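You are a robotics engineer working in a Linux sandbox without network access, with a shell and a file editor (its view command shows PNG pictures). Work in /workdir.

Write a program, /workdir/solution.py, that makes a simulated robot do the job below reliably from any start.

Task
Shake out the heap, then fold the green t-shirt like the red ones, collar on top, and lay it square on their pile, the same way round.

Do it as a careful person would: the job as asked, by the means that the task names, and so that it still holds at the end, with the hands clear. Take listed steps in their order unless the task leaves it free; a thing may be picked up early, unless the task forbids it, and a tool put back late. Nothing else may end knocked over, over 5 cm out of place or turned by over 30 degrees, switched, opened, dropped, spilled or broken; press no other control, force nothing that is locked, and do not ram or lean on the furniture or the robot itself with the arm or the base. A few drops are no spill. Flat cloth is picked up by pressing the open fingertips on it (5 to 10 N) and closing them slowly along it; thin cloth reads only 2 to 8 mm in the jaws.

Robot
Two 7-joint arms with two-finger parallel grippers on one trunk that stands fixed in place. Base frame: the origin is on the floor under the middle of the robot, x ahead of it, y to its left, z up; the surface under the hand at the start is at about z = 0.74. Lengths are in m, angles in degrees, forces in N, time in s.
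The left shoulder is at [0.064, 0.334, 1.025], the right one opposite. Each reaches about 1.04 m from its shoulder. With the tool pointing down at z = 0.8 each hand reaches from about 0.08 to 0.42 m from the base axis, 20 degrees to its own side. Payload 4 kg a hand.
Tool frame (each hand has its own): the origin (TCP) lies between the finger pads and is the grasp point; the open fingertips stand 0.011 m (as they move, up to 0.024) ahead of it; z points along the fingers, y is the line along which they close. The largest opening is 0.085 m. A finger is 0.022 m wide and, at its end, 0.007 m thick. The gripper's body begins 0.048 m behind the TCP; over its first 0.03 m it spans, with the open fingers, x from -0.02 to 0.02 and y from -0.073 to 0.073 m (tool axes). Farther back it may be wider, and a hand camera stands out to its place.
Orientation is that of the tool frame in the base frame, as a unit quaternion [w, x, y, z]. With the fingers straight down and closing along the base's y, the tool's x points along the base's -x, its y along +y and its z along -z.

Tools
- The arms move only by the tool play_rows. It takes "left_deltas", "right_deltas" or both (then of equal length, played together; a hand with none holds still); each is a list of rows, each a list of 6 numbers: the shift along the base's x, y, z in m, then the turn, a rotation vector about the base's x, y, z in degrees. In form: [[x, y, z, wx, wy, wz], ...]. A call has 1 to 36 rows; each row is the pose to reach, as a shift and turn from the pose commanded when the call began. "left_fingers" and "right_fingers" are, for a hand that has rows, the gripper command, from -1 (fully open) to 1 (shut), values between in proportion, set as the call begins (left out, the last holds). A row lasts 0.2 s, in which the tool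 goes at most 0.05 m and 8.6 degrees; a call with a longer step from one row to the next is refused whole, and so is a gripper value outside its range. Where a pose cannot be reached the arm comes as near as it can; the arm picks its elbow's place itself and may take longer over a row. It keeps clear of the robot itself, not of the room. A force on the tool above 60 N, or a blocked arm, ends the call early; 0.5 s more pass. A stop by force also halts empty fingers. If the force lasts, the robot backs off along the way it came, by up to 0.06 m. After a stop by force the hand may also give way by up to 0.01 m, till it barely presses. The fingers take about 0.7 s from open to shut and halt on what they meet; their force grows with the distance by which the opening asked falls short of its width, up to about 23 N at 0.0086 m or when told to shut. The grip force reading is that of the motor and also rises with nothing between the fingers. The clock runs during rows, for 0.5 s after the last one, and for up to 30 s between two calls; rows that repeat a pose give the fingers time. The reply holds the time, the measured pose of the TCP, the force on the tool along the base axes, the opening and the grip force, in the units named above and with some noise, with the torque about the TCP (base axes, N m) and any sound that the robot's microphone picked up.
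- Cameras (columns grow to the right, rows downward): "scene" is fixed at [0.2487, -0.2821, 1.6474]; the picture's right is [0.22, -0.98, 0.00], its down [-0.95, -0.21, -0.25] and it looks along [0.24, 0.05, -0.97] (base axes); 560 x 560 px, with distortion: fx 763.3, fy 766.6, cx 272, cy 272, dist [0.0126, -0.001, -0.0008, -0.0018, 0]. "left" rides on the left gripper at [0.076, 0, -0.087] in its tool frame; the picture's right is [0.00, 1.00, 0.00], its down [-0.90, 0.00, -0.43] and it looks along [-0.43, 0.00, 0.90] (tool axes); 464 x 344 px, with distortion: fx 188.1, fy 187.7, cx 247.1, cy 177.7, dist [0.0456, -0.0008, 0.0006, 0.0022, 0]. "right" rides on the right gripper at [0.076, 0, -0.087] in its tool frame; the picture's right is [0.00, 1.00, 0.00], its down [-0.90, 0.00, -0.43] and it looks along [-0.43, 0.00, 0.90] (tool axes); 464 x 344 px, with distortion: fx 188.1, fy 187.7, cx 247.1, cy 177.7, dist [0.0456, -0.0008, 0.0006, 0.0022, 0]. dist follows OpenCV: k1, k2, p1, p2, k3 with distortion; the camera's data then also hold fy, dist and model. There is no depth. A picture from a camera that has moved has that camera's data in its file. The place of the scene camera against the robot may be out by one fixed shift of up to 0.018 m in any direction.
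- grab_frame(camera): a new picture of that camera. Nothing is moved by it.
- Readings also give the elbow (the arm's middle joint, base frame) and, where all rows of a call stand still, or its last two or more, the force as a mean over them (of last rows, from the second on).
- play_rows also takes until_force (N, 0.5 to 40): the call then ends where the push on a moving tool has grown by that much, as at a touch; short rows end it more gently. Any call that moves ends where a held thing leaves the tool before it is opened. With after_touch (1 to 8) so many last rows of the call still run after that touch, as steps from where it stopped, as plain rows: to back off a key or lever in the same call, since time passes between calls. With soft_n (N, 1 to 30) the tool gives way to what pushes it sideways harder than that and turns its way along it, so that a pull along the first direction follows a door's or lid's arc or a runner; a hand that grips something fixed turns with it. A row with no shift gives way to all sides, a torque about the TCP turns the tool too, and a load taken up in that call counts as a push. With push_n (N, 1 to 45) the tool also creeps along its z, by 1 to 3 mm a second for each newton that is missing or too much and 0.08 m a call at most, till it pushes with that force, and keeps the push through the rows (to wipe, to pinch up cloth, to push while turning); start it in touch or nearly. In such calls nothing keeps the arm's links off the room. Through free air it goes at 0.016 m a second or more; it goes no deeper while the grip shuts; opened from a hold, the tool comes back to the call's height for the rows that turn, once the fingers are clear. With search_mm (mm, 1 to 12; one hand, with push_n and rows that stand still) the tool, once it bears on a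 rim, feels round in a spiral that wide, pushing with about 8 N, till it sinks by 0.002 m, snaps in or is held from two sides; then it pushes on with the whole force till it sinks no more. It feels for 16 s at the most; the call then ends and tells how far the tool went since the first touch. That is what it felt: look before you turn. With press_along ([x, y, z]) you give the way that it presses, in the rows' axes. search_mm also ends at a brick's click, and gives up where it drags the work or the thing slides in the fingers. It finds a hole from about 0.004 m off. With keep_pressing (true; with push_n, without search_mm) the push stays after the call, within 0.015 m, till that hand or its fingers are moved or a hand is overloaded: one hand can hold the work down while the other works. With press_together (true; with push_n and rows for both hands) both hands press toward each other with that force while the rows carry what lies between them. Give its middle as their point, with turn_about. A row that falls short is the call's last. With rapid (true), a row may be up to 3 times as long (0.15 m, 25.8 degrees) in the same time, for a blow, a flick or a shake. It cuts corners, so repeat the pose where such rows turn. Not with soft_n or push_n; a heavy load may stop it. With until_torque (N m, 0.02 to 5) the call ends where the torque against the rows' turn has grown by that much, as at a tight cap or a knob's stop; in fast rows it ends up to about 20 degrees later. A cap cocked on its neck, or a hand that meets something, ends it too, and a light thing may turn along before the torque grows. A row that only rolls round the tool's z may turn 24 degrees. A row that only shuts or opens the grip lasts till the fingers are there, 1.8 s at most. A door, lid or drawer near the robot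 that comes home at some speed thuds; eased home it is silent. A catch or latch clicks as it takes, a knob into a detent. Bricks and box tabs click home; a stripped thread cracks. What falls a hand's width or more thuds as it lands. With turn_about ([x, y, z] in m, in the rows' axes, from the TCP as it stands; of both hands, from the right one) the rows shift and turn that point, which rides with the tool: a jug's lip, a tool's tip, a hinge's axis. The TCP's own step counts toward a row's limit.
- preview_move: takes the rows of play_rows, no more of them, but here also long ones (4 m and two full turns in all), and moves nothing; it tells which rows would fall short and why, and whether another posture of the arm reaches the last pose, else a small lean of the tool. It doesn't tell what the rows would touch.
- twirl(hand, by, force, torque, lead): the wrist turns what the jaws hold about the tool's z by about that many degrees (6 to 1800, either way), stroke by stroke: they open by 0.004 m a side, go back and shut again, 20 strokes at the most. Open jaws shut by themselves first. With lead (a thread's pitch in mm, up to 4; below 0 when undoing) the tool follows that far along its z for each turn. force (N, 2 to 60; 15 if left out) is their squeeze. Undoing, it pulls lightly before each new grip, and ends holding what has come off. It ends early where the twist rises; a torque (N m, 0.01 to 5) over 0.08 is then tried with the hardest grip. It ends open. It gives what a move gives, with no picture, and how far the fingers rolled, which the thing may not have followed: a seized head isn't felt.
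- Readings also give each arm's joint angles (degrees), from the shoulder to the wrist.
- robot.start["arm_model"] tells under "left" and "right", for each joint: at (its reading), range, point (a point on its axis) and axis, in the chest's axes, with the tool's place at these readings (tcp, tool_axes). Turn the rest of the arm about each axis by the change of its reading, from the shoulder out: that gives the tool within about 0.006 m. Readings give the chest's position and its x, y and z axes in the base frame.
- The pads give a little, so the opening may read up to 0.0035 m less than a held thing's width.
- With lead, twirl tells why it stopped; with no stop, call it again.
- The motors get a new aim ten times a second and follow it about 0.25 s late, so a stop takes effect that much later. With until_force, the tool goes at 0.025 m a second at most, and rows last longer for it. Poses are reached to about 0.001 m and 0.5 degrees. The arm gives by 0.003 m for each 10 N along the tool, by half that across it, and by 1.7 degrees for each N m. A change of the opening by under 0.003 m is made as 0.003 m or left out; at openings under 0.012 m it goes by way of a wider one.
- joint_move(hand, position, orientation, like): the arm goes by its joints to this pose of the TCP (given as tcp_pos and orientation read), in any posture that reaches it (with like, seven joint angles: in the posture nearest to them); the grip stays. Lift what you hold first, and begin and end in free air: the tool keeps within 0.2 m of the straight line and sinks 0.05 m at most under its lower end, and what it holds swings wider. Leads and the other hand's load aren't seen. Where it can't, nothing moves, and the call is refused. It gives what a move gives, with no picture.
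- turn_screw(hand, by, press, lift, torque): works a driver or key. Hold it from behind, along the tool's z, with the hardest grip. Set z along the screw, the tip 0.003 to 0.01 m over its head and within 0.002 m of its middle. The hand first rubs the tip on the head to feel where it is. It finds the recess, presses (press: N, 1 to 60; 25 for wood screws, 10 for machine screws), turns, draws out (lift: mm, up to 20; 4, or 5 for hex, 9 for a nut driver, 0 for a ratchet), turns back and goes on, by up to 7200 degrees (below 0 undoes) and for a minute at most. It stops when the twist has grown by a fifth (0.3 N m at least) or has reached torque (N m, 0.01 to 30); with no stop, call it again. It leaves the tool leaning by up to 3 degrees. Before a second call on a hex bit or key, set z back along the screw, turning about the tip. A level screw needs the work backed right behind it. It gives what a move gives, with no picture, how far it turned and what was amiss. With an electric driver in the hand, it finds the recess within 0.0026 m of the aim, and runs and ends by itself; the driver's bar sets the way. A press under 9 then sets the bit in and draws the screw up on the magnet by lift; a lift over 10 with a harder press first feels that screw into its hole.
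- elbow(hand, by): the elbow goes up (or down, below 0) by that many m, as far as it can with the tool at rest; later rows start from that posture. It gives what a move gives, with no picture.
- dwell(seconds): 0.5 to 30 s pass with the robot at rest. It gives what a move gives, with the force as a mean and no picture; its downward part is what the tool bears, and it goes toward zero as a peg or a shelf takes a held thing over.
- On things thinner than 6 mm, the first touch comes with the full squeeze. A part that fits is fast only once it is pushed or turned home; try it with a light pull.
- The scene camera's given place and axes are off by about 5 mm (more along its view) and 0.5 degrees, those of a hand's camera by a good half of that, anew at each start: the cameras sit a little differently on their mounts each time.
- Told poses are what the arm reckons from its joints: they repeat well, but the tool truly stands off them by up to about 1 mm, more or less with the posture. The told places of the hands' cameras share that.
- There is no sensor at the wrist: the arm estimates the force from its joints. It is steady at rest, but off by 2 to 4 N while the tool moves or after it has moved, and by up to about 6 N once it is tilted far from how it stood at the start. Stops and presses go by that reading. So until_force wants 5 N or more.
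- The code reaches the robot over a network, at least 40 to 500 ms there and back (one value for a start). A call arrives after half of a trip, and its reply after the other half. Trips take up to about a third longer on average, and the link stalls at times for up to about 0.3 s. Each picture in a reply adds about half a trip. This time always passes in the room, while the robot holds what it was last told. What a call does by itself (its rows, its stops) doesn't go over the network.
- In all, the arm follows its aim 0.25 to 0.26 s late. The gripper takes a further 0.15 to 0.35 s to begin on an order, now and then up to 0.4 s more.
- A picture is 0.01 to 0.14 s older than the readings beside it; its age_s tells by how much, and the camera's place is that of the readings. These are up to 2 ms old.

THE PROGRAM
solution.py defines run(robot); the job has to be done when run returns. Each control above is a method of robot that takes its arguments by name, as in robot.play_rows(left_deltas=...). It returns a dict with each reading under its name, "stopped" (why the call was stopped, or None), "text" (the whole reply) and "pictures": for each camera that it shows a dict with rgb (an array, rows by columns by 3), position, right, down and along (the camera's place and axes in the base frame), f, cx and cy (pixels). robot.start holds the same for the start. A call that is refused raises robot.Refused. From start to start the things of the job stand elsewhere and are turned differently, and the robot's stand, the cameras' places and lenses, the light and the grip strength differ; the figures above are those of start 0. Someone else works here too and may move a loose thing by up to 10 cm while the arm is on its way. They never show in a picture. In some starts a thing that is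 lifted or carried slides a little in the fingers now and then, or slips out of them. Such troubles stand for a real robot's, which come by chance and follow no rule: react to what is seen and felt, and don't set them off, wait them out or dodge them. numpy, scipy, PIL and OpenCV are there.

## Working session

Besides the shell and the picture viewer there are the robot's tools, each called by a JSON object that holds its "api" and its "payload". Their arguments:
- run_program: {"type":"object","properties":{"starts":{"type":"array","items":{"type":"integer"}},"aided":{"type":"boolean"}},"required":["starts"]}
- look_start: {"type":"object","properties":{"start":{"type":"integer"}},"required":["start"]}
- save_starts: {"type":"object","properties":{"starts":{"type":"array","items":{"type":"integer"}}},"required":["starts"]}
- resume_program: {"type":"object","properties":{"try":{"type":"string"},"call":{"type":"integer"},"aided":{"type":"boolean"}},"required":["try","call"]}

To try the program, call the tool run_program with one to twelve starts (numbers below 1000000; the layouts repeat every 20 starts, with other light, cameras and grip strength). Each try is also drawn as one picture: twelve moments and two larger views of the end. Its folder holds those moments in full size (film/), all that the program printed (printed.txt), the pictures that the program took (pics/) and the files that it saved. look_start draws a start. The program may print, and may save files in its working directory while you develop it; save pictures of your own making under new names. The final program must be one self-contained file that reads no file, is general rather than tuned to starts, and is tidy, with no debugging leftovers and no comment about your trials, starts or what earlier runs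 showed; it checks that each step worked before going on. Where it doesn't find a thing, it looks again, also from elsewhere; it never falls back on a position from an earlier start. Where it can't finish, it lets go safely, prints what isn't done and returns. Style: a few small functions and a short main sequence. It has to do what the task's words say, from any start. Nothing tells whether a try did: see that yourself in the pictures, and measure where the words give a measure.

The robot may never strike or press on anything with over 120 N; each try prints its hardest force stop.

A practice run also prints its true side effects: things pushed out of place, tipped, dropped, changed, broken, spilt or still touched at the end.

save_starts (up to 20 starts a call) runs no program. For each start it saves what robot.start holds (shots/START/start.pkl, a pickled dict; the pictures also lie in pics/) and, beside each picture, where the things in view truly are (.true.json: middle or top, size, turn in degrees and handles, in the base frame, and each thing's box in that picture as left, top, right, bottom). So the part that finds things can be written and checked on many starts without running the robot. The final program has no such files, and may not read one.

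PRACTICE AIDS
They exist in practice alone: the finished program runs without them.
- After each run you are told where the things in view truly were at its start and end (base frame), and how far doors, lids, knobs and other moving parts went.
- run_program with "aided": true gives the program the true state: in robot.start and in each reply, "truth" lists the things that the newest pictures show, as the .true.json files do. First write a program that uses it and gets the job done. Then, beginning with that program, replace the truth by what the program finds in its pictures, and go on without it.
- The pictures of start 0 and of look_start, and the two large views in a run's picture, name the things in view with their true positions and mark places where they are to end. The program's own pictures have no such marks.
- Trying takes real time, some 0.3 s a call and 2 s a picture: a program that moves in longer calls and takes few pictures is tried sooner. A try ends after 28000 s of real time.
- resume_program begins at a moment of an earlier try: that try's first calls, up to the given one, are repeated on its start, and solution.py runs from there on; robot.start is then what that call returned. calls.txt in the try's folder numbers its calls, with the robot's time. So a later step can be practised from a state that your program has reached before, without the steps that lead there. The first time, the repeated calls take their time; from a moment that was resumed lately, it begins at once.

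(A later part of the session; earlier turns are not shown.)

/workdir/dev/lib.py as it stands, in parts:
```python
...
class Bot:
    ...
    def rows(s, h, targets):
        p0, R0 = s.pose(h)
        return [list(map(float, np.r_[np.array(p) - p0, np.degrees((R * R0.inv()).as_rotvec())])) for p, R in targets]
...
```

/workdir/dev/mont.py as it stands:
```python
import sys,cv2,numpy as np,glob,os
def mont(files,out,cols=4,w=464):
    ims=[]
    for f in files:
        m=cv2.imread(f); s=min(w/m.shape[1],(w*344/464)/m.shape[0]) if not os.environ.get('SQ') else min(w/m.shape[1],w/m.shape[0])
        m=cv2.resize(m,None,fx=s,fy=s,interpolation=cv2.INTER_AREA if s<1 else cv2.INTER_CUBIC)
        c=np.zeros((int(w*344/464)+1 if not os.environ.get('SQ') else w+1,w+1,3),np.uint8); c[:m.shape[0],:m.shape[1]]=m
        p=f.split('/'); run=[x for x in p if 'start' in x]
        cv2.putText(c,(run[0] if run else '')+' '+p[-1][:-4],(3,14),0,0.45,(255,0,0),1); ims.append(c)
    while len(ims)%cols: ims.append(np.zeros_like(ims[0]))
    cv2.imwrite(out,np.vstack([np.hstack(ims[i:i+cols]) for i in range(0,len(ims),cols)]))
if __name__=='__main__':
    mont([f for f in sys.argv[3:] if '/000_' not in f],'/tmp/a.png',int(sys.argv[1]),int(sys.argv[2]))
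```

{"api": "run_program", "payload": {"starts": [0,2,3,5,7,13], "aided": true}}

```text
start 0: the program ran to its end; ended at 64 s after 30 calls; force stops 0; side effects: shirt is still touched; picture: runs/005_start0/film.png
truly, at the start (base frame, m): green t-shirt middle [0.492, -0.402, 0.77], its own corners (two of the hem, then the upper outer ends) [[0.562, -0.394, 0.742], [0.507, -0.401, 0.741], [0.455, -0.301, 0.741], [0.551, -0.478, 0.741]], the middle of its top edge [0.405, -0.376, 0.744], 20% lying open; folded red t-shirt middle [0.497, -0.013, 0.771], turned -83.0 degrees; folded red t-shirt middle [0.509, -0.004, 0.75], turned -86.0 degrees
truly, at the end (base frame, m): green t-shirt middle [0.448, -0.536, 0.747], its own corners (two of the hem, then the upper outer ends) [[0.319, -0.312, 0.769], [0.487, -0.474, 0.751], [0.377, -0.724, 0.766], [0.632, -0.402, 0.75]], the middle of its top edge [0.576, -0.659, 0.742], 65% lying open; folded red t-shirt middle [0.497, -0.013, 0.771], turned -83.0 degrees; folded red t-shirt middle [0.509, -0.004, 0.75], turned -86.0 degrees
], [0.528, -0.735, 0.781], [0.507, -0.635, 0.741], [0.629, -0.66, 0.741]] [0.53, -0.692, 0.75] 0.26
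E1 down t=22.1 real=147 | l [ 0.4  -0.08  1.12] gap 0.0851 F [0.5, 2.2, -0.1] | r [ 0.508 -0.652  0.772] gap 0.0505 F [-0.3, 0.8, 0.0]
E1 press t=23.3 real=156 | l [ 0.4  -0.08  1.12] gap 0.0851 F [0.4, 2.2, -0.3] | r [ 0.508 -0.651  0.764] gap 0.0505 F [-1.0, -0.2, 1.1]
E1 shut t=29.0 real=199 | l [ 0.4  -0.08  1.12] gap 0.0851 F [0.4, 2.2, -0.2] | r [ 0.508 -0.653  0.767] gap 0.0053 F [-0.4, -1.7, 6.8]
hung t=32.8 real=237 | l [ 0.4  -0.08  1.12] gap 0.0851 F [0.2, 0.1, -0.7] | r [ 0.47  -0.317  1.296] gap 0.0036 F [1.9, 0.3, -0.9]
shaken t=35.2 real=256 | l [ 0.4  -0.08  1.12] gap 0.0851 F [1.3, 0.3, 1.1] | r [ 0.47  -0.317  1.295] gap 0.0036 F [0.9, 0.0, -1.6]
laid t=40.0 real=298 | l [ 0.4  -0.08  1.12] gap 0.0851 F [1.2, 1.4, -0.9] | r [ 0.568 -0.872  0.791] gap 0.0036 F [0.2, 1.0, 0.1]
   truth [[0.455, -0.468, 0.75], [0.507, -0.625, 0.752], [0.569, -0.865, 0.772], [0.527, -0.481, 0.758]] [0.58, -0.691, 0.761] 0.36
   truth [[0.455, -0.468, 0.75], [0.507, -0.625, 0.752], [0.569, -0.865, 0.772], [0.527, -0.481, 0.758]] [0.58, -0.691, 0.761] 0.36
E2 down t=45.6 real=344 | l [ 0.467 -0.469  0.775] gap 0.0505 F [-1.0, 0.1, -0.8] | r [ 0.568 -0.872  0.791] gap 0.0036 F [0.4, 0.2, 0.5]
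E2 press t=46.9 real=354 | l [ 0.466 -0.469  0.763] gap 0.0505 F [-0.1, 0.2, -0.3] | r [ 0.568 -0.872  0.791] gap 0.0036 F [0.4, 0.2, 0.6]
E2 shut t=48.9 real=369 | l [ 0.466 -0.47   0.764] gap 0.0036 F [-2.5, 3.8, 8.7] | r [ 0.568 -0.872  0.791] gap 0.0036 F [0.5, 0.5, 0.2]
span 0.4138156594427041
diag up t=52.5 real=404 | l [ 0.619 -0.28   1.132] gap 0.0036 F [1.0, -0.2, 0.4] | r [ 0.676 -0.692  1.139] gap 0.0036 F [-1.2, 2.3, -0.1]
{'name': 'green t-shirt', 'centre': [0.667, -0.518, 1.008], 'corners': [[0.623, -0.269, 1.114], [0.684, -0.724, 1.12], [0.72, -0.703, 1.058], [0.623, -0.269, 1.114]], 'top_z': 1.134, 'own_corners': [[0.623, -0.276, 1.117], [0.629, -0.463, 0.931], [0.684, -0.687, 1.12], [0.668, -0.421, 0.806]], 'lies_open': 0.18, 'neck': [0.696, -0.654, 0.917]}
diag laid t=58.2 real=469 | l [ 0.323 -0.323  0.781] gap 0.0036 F [-0.4, -1.2, 0.2] | r [ 0.381 -0.731  0.78 ] gap 0.0036 F [-0.2, 2.2, 1.8]
   truth [[0.319, -0.312, 0.769], [0.487, -0.474, 0.751], [0.377, -0.724, 0.766], [0.632, -0.402, 0.75]] [0.576, -0.659, 0.742] 0.65
end t=63.7 real=511 | l [ 0.322 -0.323  0.779] gap 0.0036 F [-0.5, 0.1, -0.3] | r [ 0.4   -0.599  1.2  ] gap 0.0851 F [0.5, 0.0, -0.2]

start 2: the program ran to its end; ended at 71 s after 30 calls; force stops 0; side effects: none; picture: runs/005_start2/film.png
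truly, at the start (base frame, m): green t-shirt middle [0.559, -0.327, 0.77], its own corners (two of the hem, then the upper outer ends) [[0.488, -0.335, 0.742], [0.543, -0.329, 0.741], [0.595, -0.429, 0.741], [0.499, -0.252, 0.741]], the middle of its top edge [0.645, -0.354, 0.744], 20% lying open; folded red t-shirt middle [0.489, 0.053, 0.771], turned -90.0 degrees; folded red t-shirt middle [0.499, 0.055, 0.75], turned -93.0 degrees; address label middle [0.458, 0.31, 0.815], turned -90.0 degrees; label feeder middle [0.501, 0.31, 0.777], turned -90.0 degrees; shirt basket middle [0.844, 0.08, 0.782], turned -83.0 degrees
truly, at the end (base frame, m): green t-shirt middle [0.516, -0.631, 0.761], its own corners (two of the hem, then the upper outer ends) [[0.61, -0.605, 0.741], [0.657, -0.518, 0.746], [0.361, -0.59, 0.746], [0.503, -0.596, 0.743]], the middle of its top edge [0.348, -0.642, 0.756], 30% lying open; folded red t-shirt middle [0.489, 0.053, 0.771], turned -90.0 degrees; folded red t-shirt middle [0.499, 0.055, 0.75], turned -93.0 degrees
 0.27
E1 down t=27.4 real=184 | l [ 0.4  -0.08  1.12] gap 0.0850 F [-0.4, -1.2, -0.5] | r [ 0.562 -0.617  0.772] gap 0.0499 F [-1.6, -0.5, 1.2]
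E1 press t=28.6 real=194 | l [ 0.4  -0.08  1.12] gap 0.0850 F [-0.4, -1.2, -0.6] | r [ 0.562 -0.617  0.764] gap 0.0499 F [-1.1, 0.4, 3.1]
E1 shut t=34.3 real=256 | l [ 0.4  -0.08  1.12] gap 0.0850 F [-0.4, -1.2, -0.5] | r [ 0.563 -0.618  0.767] gap 0.0059 F [0.7, -0.5, 6.7]
hung t=37.9 real=295 | l [ 0.4   -0.08   1.119] gap 0.0850 F [-0.7, -0.3, 0.2] | r [ 0.468 -0.319  1.296] gap 0.0043 F [0.2, -1.4, -0.9]
shaken t=40.4 real=316 | l [ 0.4  -0.08  1.12] gap 0.0850 F [-0.2, -0.3, 0.4] | r [ 0.468 -0.319  1.295] gap 0.0043 F [0.1, -0.7, -0.6]
laid t=44.4 real=354 | l [ 0.4  -0.08  1.12] gap 0.0850 F [-0.5, -0.5, 0.1] | r [ 0.568 -0.871  0.79 ] gap 0.0043 F [-1.7, -0.2, 1.5]
   truth [[0.498, -0.593, 0.742], [0.564, -0.59, 0.752], [0.564, -0.853, 0.766], [0.427, -0.754, 0.752]] [0.569, -0.887, 0.783] 0.33
   truth [[0.498, -0.593, 0.742], [0.564, -0.59, 0.752], [0.564, -0.853, 0.767], [0.427, -0.753, 0.752]] [0.569, -0.887, 0.784] 0.33
  short left 0.023 0.3 [67.8, 104.7, -64.9, 3.1, -0.6, -14.1, 63.4]
E2 down t=51.8 real=448 | l [ 0.483 -0.59   0.79 ] gap 0.0503 F [-0.6, -1.1, 1.1] | r [ 0.568 -0.871  0.79 ] gap 0.0043 F [-1.3, 0.0, 0.4]
E2 press t=53.4 real=470 | l [ 0.487 -0.588  0.788] gap 0.0503 F [0.5, -1.4, -0.4] | r [ 0.568 -0.871  0.79 ] gap 0.0043 F [-1.3, 0.2, 0.4]
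E2 shut t=54.9 real=485 | l [ 0.483 -0.59   0.786] gap 0.0000 F [-0.7, -1.9, 0.6] | r [ 0.568 -0.871  0.79 ] gap 0.0043 F [-1.3, 0.1, 0.5]
span 0.29402425070051613
diag up t=59.2 real=521 | l [ 0.621 -0.279  1.141] gap 0.0000 F [-1.9, -0.2, 0.2] | r [ 0.661 -0.572  1.14 ] gap 0.0043 F [-0.4, -0.3, 0.9]
{'name': 'green t-shirt', 'centre': [0.666, -0.61, 0.967], 'corners': [[0.603, -0.569, 0.932], [0.641, -0.661, 0.825], [0.727, -0.609, 0.861], [0.669, -0.536, 0.832]], 'top_z': 1.15, 'own_corners': [[0.631, -0.597, 0.742], [0.665, -0.535, 0.811], [0.661, -0.555, 1.117], [0.614, -0.574, 0.909]], 'lies_open': 0.08, 'neck': [0.664, -0.588, 1.134]}
diag laid t=65.2 real=574 | l [ 0.324 -0.322  0.78 ] gap 0.0000 F [-1.1, -0.4, -0.1] | r [ 0.364 -0.612  0.78 ] gap 0.0043 F [-0.2, -0.7, 0.6]
   truth [[0.61, -0.605, 0.741], [0.657, -0.518, 0.746], [0.361, -0.59, 0.746], [0.503, -0.596, 0.743]] [0.348, -0.642, 0.756] 0.3
end t=70.8 real=602 | l [ 0.324 -0.322  0.78 ] gap 0.0000 F [-0.9, 0.0, -0.1] | r [ 0.4   -0.599  1.201] gap 0.0850 F [-1.4, -1.2, 1.5]

start 3: the program ran to its end; ended at 70 s after 30 calls; force stops 0; side effects: shirt is still touched; picture: runs/005_start3/film.png
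truly, at the start (base frame, m): green t-shirt middle [0.491, -0.303, 0.77], its own corners (two of the hem, then the upper outer ends) [[0.562, -0.295, 0.742], [0.507, -0.301, 0.741], [0.455, -0.201, 0.741], [0.551, -0.378, 0.741]], the middle of its top edge [0.405, -0.276, 0.744], 20% lying open; folded red t-shirt middle [0.46, 0.074, 0.771], turned -97.0 degrees; folded red t-shirt middle [0.47, 0.071, 0.75], turned -99.0 degrees
truly, at the end (base frame, m): green t-shirt middle [0.451, -0.544, 0.746], its own corners (two of the hem, then the upper outer ends) [[0.318, -0.304, 0.771], [0.503, -0.47, 0.754], [0.385, -0.729, 0.774], [0.639, -0.411, 0.746]], the middle of its top edge [0.576, -0.664, 0.742], 66% lying open; folded red t-shirt middle [0.46, 0.074, 0.771], turned -97.0 degrees; folded red t-shirt middle [0.47, 0.071, 0.75], turned -99.0 degrees
0.761], [0.5, -0.649, 0.741], [0.604, -0.651, 0.747]] [0.526, -0.712, 0.745] 0.24
E1 down t=23.6 real=163 | l [ 0.4  -0.08  1.12] gap 0.0851 F [-0.3, 1.1, 0.6] | r [ 0.502 -0.672  0.772] gap 0.0504 F [0.3, 0.3, 0.9]
E1 press t=24.8 real=173 | l [ 0.4  -0.08  1.12] gap 0.0851 F [-0.4, 1.0, 0.5] | r [ 0.501 -0.671  0.764] gap 0.0504 F [0.6, 0.9, 1.2]
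E1 shut t=30.4 real=225 | l [ 0.4  -0.08  1.12] gap 0.0851 F [-0.7, 1.1, 0.5] | r [ 0.503 -0.673  0.766] gap 0.0045 F [-0.1, -0.2, 6.4]
hung t=34.1 real=264 | l [ 0.4  -0.08  1.12] gap 0.0851 F [-0.6, 1.5, 0.3] | r [ 0.469 -0.318  1.295] gap 0.0040 F [-1.0, -1.0, -1.2]
shaken t=36.5 real=284 | l [ 0.4  -0.08  1.12] gap 0.0851 F [0.7, 2.4, -1.4] | r [ 0.469 -0.319  1.294] gap 0.0040 F [-0.5, -1.4, -1.5]
laid t=40.5 real=315 | l [ 0.4  -0.08  1.12] gap 0.0851 F [-1.0, 1.0, -0.2] | r [ 0.568 -0.87   0.79 ] gap 0.0040 F [0.3, 0.2, 0.3]
   truth [[0.431, -0.461, 0.742], [0.568, -0.586, 0.755], [0.567, -0.86, 0.771], [0.549, -0.511, 0.742]] [0.606, -0.696, 0.742] 0.41
   truth [[0.431, -0.461, 0.742], [0.568, -0.586, 0.755], [0.567, -0.86, 0.771], [0.549, -0.511, 0.742]] [0.606, -0.696, 0.742] 0.41
E2 down t=46.7 real=366 | l [ 0.436 -0.468  0.774] gap 0.0504 F [-0.7, 1.2, 0.5] | r [ 0.566 -0.87   0.79 ] gap 0.0040 F [-1.7, -0.3, -1.2]
E2 press t=47.9 real=377 | l [ 0.436 -0.468  0.765] gap 0.0504 F [-1.4, 0.5, 0.0] | r [ 0.566 -0.87   0.79 ] gap 0.0040 F [-1.7, -0.4, -1.2]
E2 shut t=53.5 real=440 | l [ 0.437 -0.471  0.765] gap 0.0035 F [-2.7, 4.8, 6.9] | r [ 0.566 -0.87   0.79 ] gap 0.0040 F [-1.7, -0.3, -1.0]
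span 0.42006000761795925
diag up t=57.4 real=481 | l [ 0.62  -0.278  1.133] gap 0.0035 F [-0.5, 1.9, -1.0] | r [ 0.679 -0.696  1.14 ] gap 0.0040 F [-1.4, -1.1, -0.6]
{'name': 'green t-shirt', 'centre': [0.667, -0.521, 1.013], 'corners': [[0.621, -0.268, 1.115], [0.678, -0.721, 1.12], [0.722, -0.707, 1.053], [0.621, -0.268, 1.115]], 'top_z': 1.137, 'own_corners': [[0.621, -0.268, 1.115], [0.686, -0.444, 0.961], [0.686, -0.688, 1.121], [0.668, -0.414, 0.816]], 'lies_open': 0.18, 'neck': [0.699, -0.651, 0.913]}
diag laid t=63.2 real=527 | l [ 0.323 -0.322  0.78 ] gap 0.0035 F [0.2, 1.4, -0.4] | r [ 0.383 -0.737  0.78 ] gap 0.0040 F [0.7, -0.5, -0.4]
   truth [[0.317, -0.304, 0.771], [0.503, -0.47, 0.754], [0.385, -0.729, 0.774], [0.639, -0.411, 0.746]] [0.576, -0.664, 0.742] 0.66
end t=69.7 real=573 | l [ 0.323 -0.322  0.78 ] gap 0.0035 F [-0.1, 2.2, -0.5] | r [ 0.4   -0.599  1.2  ] gap 0.0851 F [0.3, -0.1, -1.3]

start 5: the program ran to its end; ended at 66 s after 30 calls; force stops 0; side effects: shirt is still touched; picture: runs/005_start5/film.png
truly, at the start (base frame, m): green t-shirt middle [0.559, -0.277, 0.77], its own corners (two of the hem, then the upper outer ends) [[0.488, -0.285, 0.742], [0.543, -0.279, 0.741], [0.595, -0.379, 0.741], [0.499, -0.202, 0.741]], the middle of its top edge [0.645, -0.304, 0.744], 20% lying open; folded red t-shirt middle [0.485, 0.101, 0.771], turned -75.0 degrees; folded red t-shirt middle [0.495, 0.113, 0.75], turned -78.0 degrees; address label middle [0.458, 0.36, 0.815], turned -90.0 degrees
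truly, at the end (base frame, m): green t-shirt middle [0.409, -0.531, 0.754], its own corners (two of the hem, then the upper outer ends) [[0.311, -0.311, 0.78], [0.327, -0.412, 0.765], [0.377, -0.659, 0.777], [0.54, -0.524, 0.748]], the middle of its top edge [0.368, -0.689, 0.749], 35% lying open
 0.741], [0.582, -0.589, 0.748], [0.515, -0.728, 0.741]] [0.552, -0.621, 0.764] 0.29
E1 down t=22.4 real=150 | l [ 0.399 -0.079  1.12 ] gap 0.0853 F [0.8, -0.9, -0.4] | r [ 0.578 -0.61   0.774] gap 0.0504 F [0.9, -1.8, 2.1]
E1 press t=23.6 real=157 | l [ 0.399 -0.08   1.12 ] gap 0.0853 F [0.8, -1.0, -0.4] | r [ 0.577 -0.609  0.767] gap 0.0504 F [-0.2, 0.4, 1.2]
E1 shut t=26.4 real=181 | l [ 0.399 -0.079  1.12 ] gap 0.0853 F [1.2, -1.1, -0.4] | r [ 0.58  -0.61   0.766] gap 0.0041 F [1.2, -1.1, 7.8]
hung t=30.8 real=222 | l [ 0.4  -0.08  1.12] gap 0.0853 F [0.9, -0.2, 0.4] | r [ 0.468 -0.319  1.295] gap 0.0036 F [0.6, -2.5, 1.3]
shaken t=33.1 real=243 | l [ 0.4  -0.08  1.12] gap 0.0853 F [0.8, -1.1, -0.4] | r [ 0.468 -0.32   1.295] gap 0.0036 F [-0.1, -1.9, 1.1]
laid t=37.1 real=284 | l [ 0.4  -0.08  1.12] gap 0.0853 F [0.2, -0.5, 0.2] | r [ 0.568 -0.872  0.792] gap 0.0036 F [0.5, -0.7, 3.4]
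   truth [[0.447, -0.537, 0.743], [0.467, -0.639, 0.75], [0.565, -0.855, 0.771], [0.46, -0.669, 0.758]] [0.532, -0.895, 0.775] 0.34
   truth [[0.447, -0.537, 0.743], [0.467, -0.639, 0.75], [0.564, -0.855, 0.771], [0.46, -0.669, 0.758]] [0.532, -0.895, 0.774] 0.34
E2 down t=44.5 real=358 | l [ 0.455 -0.54   0.769] gap 0.0504 F [0.9, -1.7, 0.7] | r [ 0.568 -0.871  0.79 ] gap 0.0036 F [-1.5, -1.4, 2.3]
E2 press t=45.7 real=370 | l [ 0.455 -0.54   0.762] gap 0.0504 F [0.9, -2.5, 2.0] | r [ 0.568 -0.871  0.79 ] gap 0.0036 F [-1.5, -1.4, 2.3]
E2 shut t=51.3 real=447 | l [ 0.455 -0.543  0.761] gap 0.0056 F [2.4, -2.0, 6.7] | r [ 0.568 -0.871  0.79 ] gap 0.0036 F [-1.3, -0.9, 1.8]
span 0.34691353389569574
diag up t=54.8 real=487 | l [ 0.619 -0.278  1.135] gap 0.0052 F [2.0, -2.1, -0.1] | r [ 0.668 -0.624  1.14 ] gap 0.0036 F [1.1, -1.1, 0.7]
{'name': 'green t-shirt', 'centre': [0.661, -0.509, 1.053], 'corners': [[0.612, -0.27, 1.124], [0.618, -0.65, 1.063], [0.701, -0.656, 1.103], [0.674, -0.309, 1.018]], 'top_z': 1.149, 'own_corners': [[0.612, -0.27, 1.124], [0.615, -0.378, 1.078], [0.669, -0.608, 1.121], [0.623, -0.529, 0.884]], 'lies_open': 0.22, 'neck': [0.642, -0.64, 1.111]}
diag laid t=60.4 real=538 | l [ 0.323 -0.321  0.781] gap 0.0056 F [2.2, 0.6, 1.1] | r [ 0.371 -0.665  0.781] gap 0.0036 F [0.9, -0.7, 4.3]
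   truth [[0.311, -0.311, 0.78], [0.327, -0.412, 0.765], [0.377, -0.659, 0.777], [0.54, -0.524, 0.748]] [0.368, -0.689, 0.749] 0.35
end t=65.8 real=590 | l [ 0.323 -0.322  0.78 ] gap 0.0056 F [0.2, -2.5, 1.3] | r [ 0.4   -0.599  1.2  ] gap 0.0848 F [-0.6, -1.4, 1.0]

start 7: the program ran to its end; ended at 66 s after 30 calls; force stops 0; side effects: shirt is still touched; picture: runs/005_start7/film.png
truly, at the start (base frame, m): green t-shirt middle [0.491, -0.403, 0.77], its own corners (two of the hem, then the upper outer ends) [[0.562, -0.395, 0.742], [0.507, -0.401, 0.741], [0.455, -0.301, 0.741], [0.551, -0.478, 0.741]], the middle of its top edge [0.405, -0.376, 0.744], 20% lying open; folded red t-shirt middle [0.408, 0.059, 0.771], turned -96.0 degrees; address label middle [0.408, 0.26, 0.815], turned -90.0 degrees; label feeder middle [0.451, 0.26, 0.777], turned -90.0 degrees
truly, at the end (base frame, m): green t-shirt middle [0.447, -0.555, 0.746], its own corners (two of the hem, then the upper outer ends) [[0.32, -0.301, 0.765], [0.529, -0.502, 0.759], [0.38, -0.722, 0.766], [0.634, -0.43, 0.747]], the middle of its top edge [0.568, -0.678, 0.742], 66% lying open; folded red t-shirt middle [0.408, 0.059, 0.771], turned -96.0 degrees; folded red t-shirt middle [0.418, 0.056, 0.75], turned -98.0 degrees
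6, -0.718, 0.789], [0.491, -0.702, 0.765], [0.503, -0.645, 0.741], [0.616, -0.654, 0.755]] [0.54, -0.706, 0.745] 0.25
E1 down t=26.8 real=185 | l [ 0.4  -0.08  1.12] gap 0.0853 F [2.6, -0.1, 3.4] | r [ 0.508 -0.666  0.772] gap 0.0505 F [1.4, -0.3, 1.0]
E1 press t=28.0 real=195 | l [ 0.4  -0.08  1.12] gap 0.0853 F [2.6, -0.2, 3.4] | r [ 0.508 -0.666  0.764] gap 0.0505 F [-1.4, 0.0, 2.3]
E1 shut t=30.9 real=223 | l [ 0.4  -0.08  1.12] gap 0.0853 F [2.7, -0.2, 3.4] | r [ 0.509 -0.667  0.766] gap 0.0040 F [-1.8, 0.2, 7.9]
hung t=34.5 real=259 | l [ 0.4  -0.08  1.12] gap 0.0853 F [2.6, 0.6, 2.7] | r [ 0.469 -0.318  1.295] gap 0.0040 F [0.3, 0.2, -0.9]
shaken t=36.9 real=283 | l [ 0.4  -0.08  1.12] gap 0.0853 F [2.4, -0.3, 3.0] | r [ 0.469 -0.319  1.295] gap 0.0040 F [-1.2, -1.1, -2.2]
laid t=41.0 real=317 | l [ 0.4  -0.08  1.12] gap 0.0853 F [1.9, 0.0, 2.8] | r [ 0.567 -0.871  0.79 ] gap 0.0037 F [0.2, 1.1, -1.8]
   truth [[0.429, -0.46, 0.742], [0.601, -0.599, 0.751], [0.566, -0.852, 0.765], [0.52, -0.561, 0.741]] [0.633, -0.71, 0.742] 0.4
   truth [[0.429, -0.46, 0.742], [0.601, -0.599, 0.751], [0.566, -0.852, 0.766], [0.52, -0.561, 0.741]] [0.633, -0.71, 0.742] 0.4
E2 down t=46.2 real=365 | l [ 0.423 -0.47   0.778] gap 0.0505 F [0.7, -0.5, 2.8] | r [ 0.567 -0.871  0.791] gap 0.0037 F [0.0, 1.8, -1.1]
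E2 press t=47.5 real=376 | l [ 0.423 -0.469  0.77 ] gap 0.0505 F [1.2, -2.3, 1.8] | r [ 0.567 -0.871  0.79 ] gap 0.0037 F [0.0, 1.8, -1.1]
E2 shut t=49.7 real=400 | l [ 0.423 -0.469  0.769] gap 0.0019 F [1.0, -0.6, 6.2] | r [ 0.567 -0.871  0.79 ] gap 0.0037 F [0.0, 1.8, -1.1]
span 0.4268656111705416
diag up t=53.4 real=441 | l [ 0.618 -0.28   1.135] gap 0.0019 F [0.6, -0.4, 0.0] | r [ 0.679 -0.703  1.14 ] gap 0.0037 F [0.7, 0.3, -0.2]
{'name': 'green t-shirt', 'centre': [0.67, -0.535, 1.012], 'corners': [[0.605, -0.297, 1.098], [0.677, -0.729, 1.129], [0.727, -0.716, 1.062], [0.626, -0.272, 1.11]], 'top_z': 1.136, 'own_corners': [[0.626, -0.272, 1.11], [0.698, -0.485, 0.925], [0.685, -0.687, 1.113], [0.67, -0.435, 0.816]], 'lies_open': 0.2, 'neck': [0.701, -0.667, 0.922]}
diag laid t=60.0 real=504 | l [ 0.324 -0.321  0.782] gap 0.0019 F [3.1, 0.8, 0.5] | r [ 0.383 -0.745  0.781] gap 0.0037 F [-0.5, 0.7, -0.7]
   truth [[0.32, -0.301, 0.765], [0.529, -0.502, 0.759], [0.38, -0.722, 0.766], [0.634, -0.43, 0.747]] [0.568, -0.678, 0.742] 0.66
end t=65.7 real=549 | l [ 0.324 -0.321  0.781] gap 0.0019 F [1.8, 0.5, 1.7] | r [ 0.4 -0.6  1.2] gap 0.0853 F [0.9, 0.9, 0.1]

start 13: the program ran to its end; ended at 64 s after 30 calls; force stops 0; side effects: shirt is still touched; picture: runs/005_start13/film.png
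truly, at the start (base frame, m): green t-shirt middle [0.509, -0.327, 0.77], its own corners (two of the hem, then the upper outer ends) [[0.438, -0.335, 0.742], [0.493, -0.329, 0.741], [0.545, -0.429, 0.741], [0.449, -0.252, 0.741]], the middle of its top edge [0.595, -0.354, 0.744], 20% lying open; folded red t-shirt middle [0.406, 0.107, 0.771], turned -79.0 degrees; folded red t-shirt middle [0.416, 0.119, 0.75], turned -82.0 degrees; address label middle [0.408, 0.31, 0.815], turned -90.0 degrees; label feeder middle [0.451, 0.31, 0.777], turned -90.0 degrees
truly, at the end (base frame, m): green t-shirt middle [0.381, -0.535, 0.753], its own corners (two of the hem, then the upper outer ends) [[0.321, -0.309, 0.786], [0.314, -0.416, 0.747], [0.381, -0.69, 0.782], [0.405, -0.465, 0.771]], the middle of its top edge [0.384, -0.698, 0.766], 37% lying open; folded red t-shirt middle [0.406, 0.107, 0.771], turned -79.0 degrees; folded red t-shirt middle [0.416, 0.119, 0.75], turned -82.0 degrees
, -0.626, 0.768] 0.25
E1 down t=24.1 real=159 | l [ 0.4  -0.08  1.12] gap 0.0853 F [-1.3, -1.6, -0.4] | r [ 0.565 -0.617  0.772] gap 0.0505 F [0.3, -1.2, -3.2]
E1 press t=25.3 real=169 | l [ 0.4  -0.08  1.12] gap 0.0853 F [-1.1, -1.6, -0.3] | r [ 0.565 -0.617  0.764] gap 0.0508 F [0.4, 1.0, 2.8]
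E1 shut t=28.0 real=192 | l [ 0.4   -0.079  1.12 ] gap 0.0853 F [-1.3, -1.6, -0.2] | r [ 0.566 -0.618  0.767] gap 0.0068 F [-1.7, 1.2, 8.6]
hung t=31.5 real=228 | l [ 0.4  -0.08  1.12] gap 0.0853 F [0.7, -0.5, -0.5] | r [ 0.469 -0.318  1.294] gap 0.0065 F [2.8, 2.2, 0.5]
shaken t=33.8 real=252 | l [ 0.4  -0.08  1.12] gap 0.0853 F [0.1, -1.0, -1.7] | r [ 0.469 -0.319  1.294] gap 0.0065 F [1.1, 3.4, -0.7]
laid t=37.8 real=291 | l [ 0.4   -0.079  1.12 ] gap 0.0853 F [-0.4, -1.5, -1.0] | r [ 0.567 -0.871  0.792] gap 0.0065 F [1.4, 1.6, 0.4]
   truth [[0.482, -0.506, 0.752], [0.459, -0.628, 0.76], [0.562, -0.856, 0.769], [0.55, -0.667, 0.767]] [0.566, -0.893, 0.765] 0.39
   truth [[0.482, -0.506, 0.752], [0.459, -0.628, 0.76], [0.562, -0.856, 0.769], [0.55, -0.667, 0.767]] [0.566, -0.892, 0.765] 0.39
E2 down t=43.4 real=339 | l [ 0.484 -0.517  0.77 ] gap 0.0505 F [-0.2, -2.0, -2.1] | r [ 0.567 -0.871  0.79 ] gap 0.0065 F [1.0, 1.8, -0.8]
E2 press t=44.5 real=350 | l [ 0.484 -0.518  0.764] gap 0.0505 F [-0.7, -3.4, 0.2] | r [ 0.567 -0.871  0.79 ] gap 0.0065 F [1.0, 1.7, -0.7]
E2 shut t=50.1 real=401 | l [ 0.483 -0.52   0.763] gap 0.0065 F [-1.6, -1.5, 6.8] | r [ 0.567 -0.871  0.79 ] gap 0.0065 F [1.0, 1.7, -0.8]
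span 0.3603088952551685
  short left 0.01 0.7 [51.9, 45.7, 15.3, 38.1, -15.8, 54.0, 32.5]
diag up t=53.1 real=441 | l [ 0.619 -0.278  1.13 ] gap 0.0059 F [0.0, -4.0, -0.6] | r [ 0.671 -0.636  1.14 ] gap 0.0059 F [0.3, 0.4, -1.7]
{'name': 'green t-shirt', 'centre': [0.659, -0.509, 1.075], 'corners': [[0.616, -0.264, 1.128], [0.65, -0.669, 1.101], [0.701, -0.661, 1.108], [0.62, -0.264, 1.118]], 'top_z': 1.136, 'own_corners': [[0.616, -0.264, 1.128], [0.602, -0.386, 1.067], [0.671, -0.624, 1.117], [0.684, -0.437, 1.089]], 'lies_open': 0.31, 'neck': [0.675, -0.66, 1.115]}
diag laid t=58.2 real=501 | l [ 0.322 -0.322  0.778] gap 0.0059 F [0.6, -0.6, -1.7] | r [ 0.373 -0.679  0.781] gap 0.0065 F [3.4, 1.2, 2.1]
   truth [[0.321, -0.308, 0.786], [0.314, -0.416, 0.747], [0.381, -0.69, 0.782], [0.405, -0.465, 0.771]] [0.384, -0.698, 0.766] 0.37
end t=63.9 real=555 | l [ 0.323 -0.322  0.779] gap 0.0059 F [0.1, -1.2, -1.7] | r [ 0.4 -0.6  1.2] gap 0.0849 F [0.1, 1.1, -1.9]
```

```bash
cd /workdir; ls runs/005_start0; cat > dev/tv.py <<'EOF'
import sys,cv2,numpy as np,glob,os
# usage: tv.py scale run-glob [name filters...]
sc=float(sys.argv[1]); rows=[]
for d in sorted(glob.glob('/workdir/runs/'+sys.argv[2]),key=lambda d:int(d.split('start')[-1])):
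    fs=[f for f in sorted(glob.glob(d+'/v[0-9]*.png')) if len(sys.argv)<4 or any(k in os.path.basename(f) for k in sys.argv[3:])]
    ims=[]
    for f in fs:
        m=cv2.imread(f)[90:450,int(os.environ.get('C0',220)):int(os.environ.get('C1',650))]; m=cv2.resize(m,None,fx=sc,fy=sc,interpolation=cv2.INTER_AREA if sc<1 else cv2.INTER_CUBIC)
        cv2.putText(m,d.split('start')[-1]+' '+os.path.basename(f)[:-4],(3,14),0,0.45,(255,255,255),1); ims.append(m)
    if ims: rows.append(ims)
cols=int(os.environ.get('COLS',0))
if cols:
    a=sum(rows,[]); rows=[a[i:i+cols] for i in range(0,len(a),cols)]
n=max(map(len,rows)); cv2.imwrite('/tmp/a.png',np.vstack([np.hstack(r+[np.zeros_like(r[0])]*(n-len(r))) for r in rows]))
EOF
python3 dev/tv.py 0.9 '005_start[025]' strip diag
```

```text
calls.txt
film
film.png
pics
printed.txt
solution.py
v01_strip1.png
v02_strip2.png
v03_tip2.png
v04_diag.png
```

View /tmp/a.png

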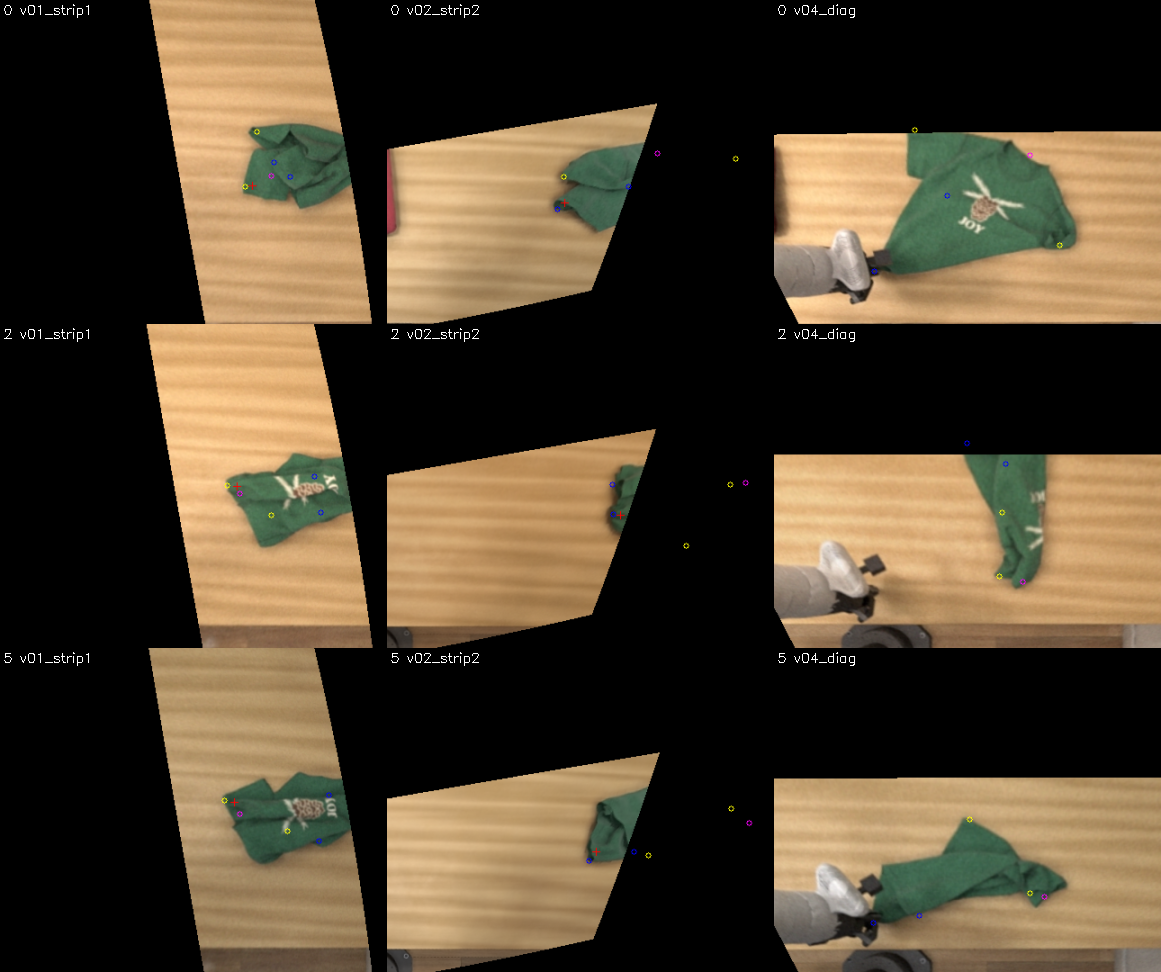

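```bash
cd /workdir; head -8 runs/005_start0/printed.txt | cut -c1-150; head -4 runs/005_start2/printed.txt | cut -c1-150; SQ=1 python3 dev/mont.py 3 520 $(for s in 0 3 7 5 13; do ls runs/005_start$s/pics/*scene.png | tail -1; done) $(ls runs/005_start3/pics/*right.png | tail -1)
```

```text
down t=4.4 real=7 | l [ 0.4  -0.08  1.12] gap 0.0851 F [0.3, -0.5, 0.2] | r [ 0.492 -0.403  0.829] gap 0.0505 F [-0.4, 2.7, 0.3]
shut t=6.1 real=25 | l [ 0.4  -0.08  1.12] gap 0.0851 F [0.3, -0.5, 0.2] | r [ 0.492 -0.402  0.822] gap 0.0089 F [-0.4, -0.3, 0.2]
hung t=8.9 real=58 | l [ 0.4  -0.08  1.12] gap 0.0851 F [-1.1, -0.6, 1.2] | r [ 0.47 -0.32  1.3 ] gap 0.0050 F [0.5, 0.7, -2.2]
shaken t=11.3 real=81 | l [ 0.4  -0.08  1.12] gap 0.0851 F [2.1, 1.0, -1.0] | r [ 0.47 -0.32  1.3 ] gap 0.0050 F [1.0, 0.8, -2.3]
laid t=15.5 real=118 | l [ 0.4  -0.08  1.12] gap 0.0851 F [-0.2, 0.4, 0.1] | r [ 0.568 -0.872  0.79 ] gap 0.0050 F [-0.2, 2.3, 0.3]
open t=17.1 real=130 | l [ 0.4  -0.08  1.12] gap 0.0851 F [-0.1, 0.0, 0.3] | r [ 0.567 -0.871  0.79 ] gap 0.0851 F [0.5, 0.5, 0.7]
   truth [[0.561, -0.698, 0.779], [0.528, -0.735, 0.781], [0.507, -0.635, 0.741], [0.629, -0.66, 0.741]] [0.53, -0.692, 0.75] 0.26
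E1 down t=22.1 real=147 | l [ 0.4  -0.08  1.12] gap 0.0851 F [0.5, 2.2, -0.1] | r [ 0.508 -0.652  0.772] gap 0.0505 F [-0.3, 0.8, 0.0]
down t=4.6 real=8 | l [ 0.4  -0.08  1.12] gap 0.0850 F [0.1, -0.5, -1.3] | r [ 0.559 -0.328  0.827] gap 0.0503 F [-1.1, -0.7, -0.8]
shut t=11.0 real=72 | l [ 0.4  -0.08  1.12] gap 0.0850 F [0.0, -0.5, -1.2] | r [ 0.558 -0.326  0.824] gap 0.0043 F [-1.4, -1.3, -1.0]
hung t=13.9 real=101 | l [ 0.4   -0.08   1.119] gap 0.0850 F [-0.3, -0.6, -1.0] | r [ 0.47 -0.32  1.3 ] gap 0.0043 F [-0.4, -1.3, -0.7]
shaken t=16.3 real=119 | l [ 0.4  -0.08  1.12] gap 0.0850 F [-0.5, -0.7, -0.4] | r [ 0.47 -0.32  1.3 ] gap 0.0043 F [-1.7, -1.1, -0.8]
```

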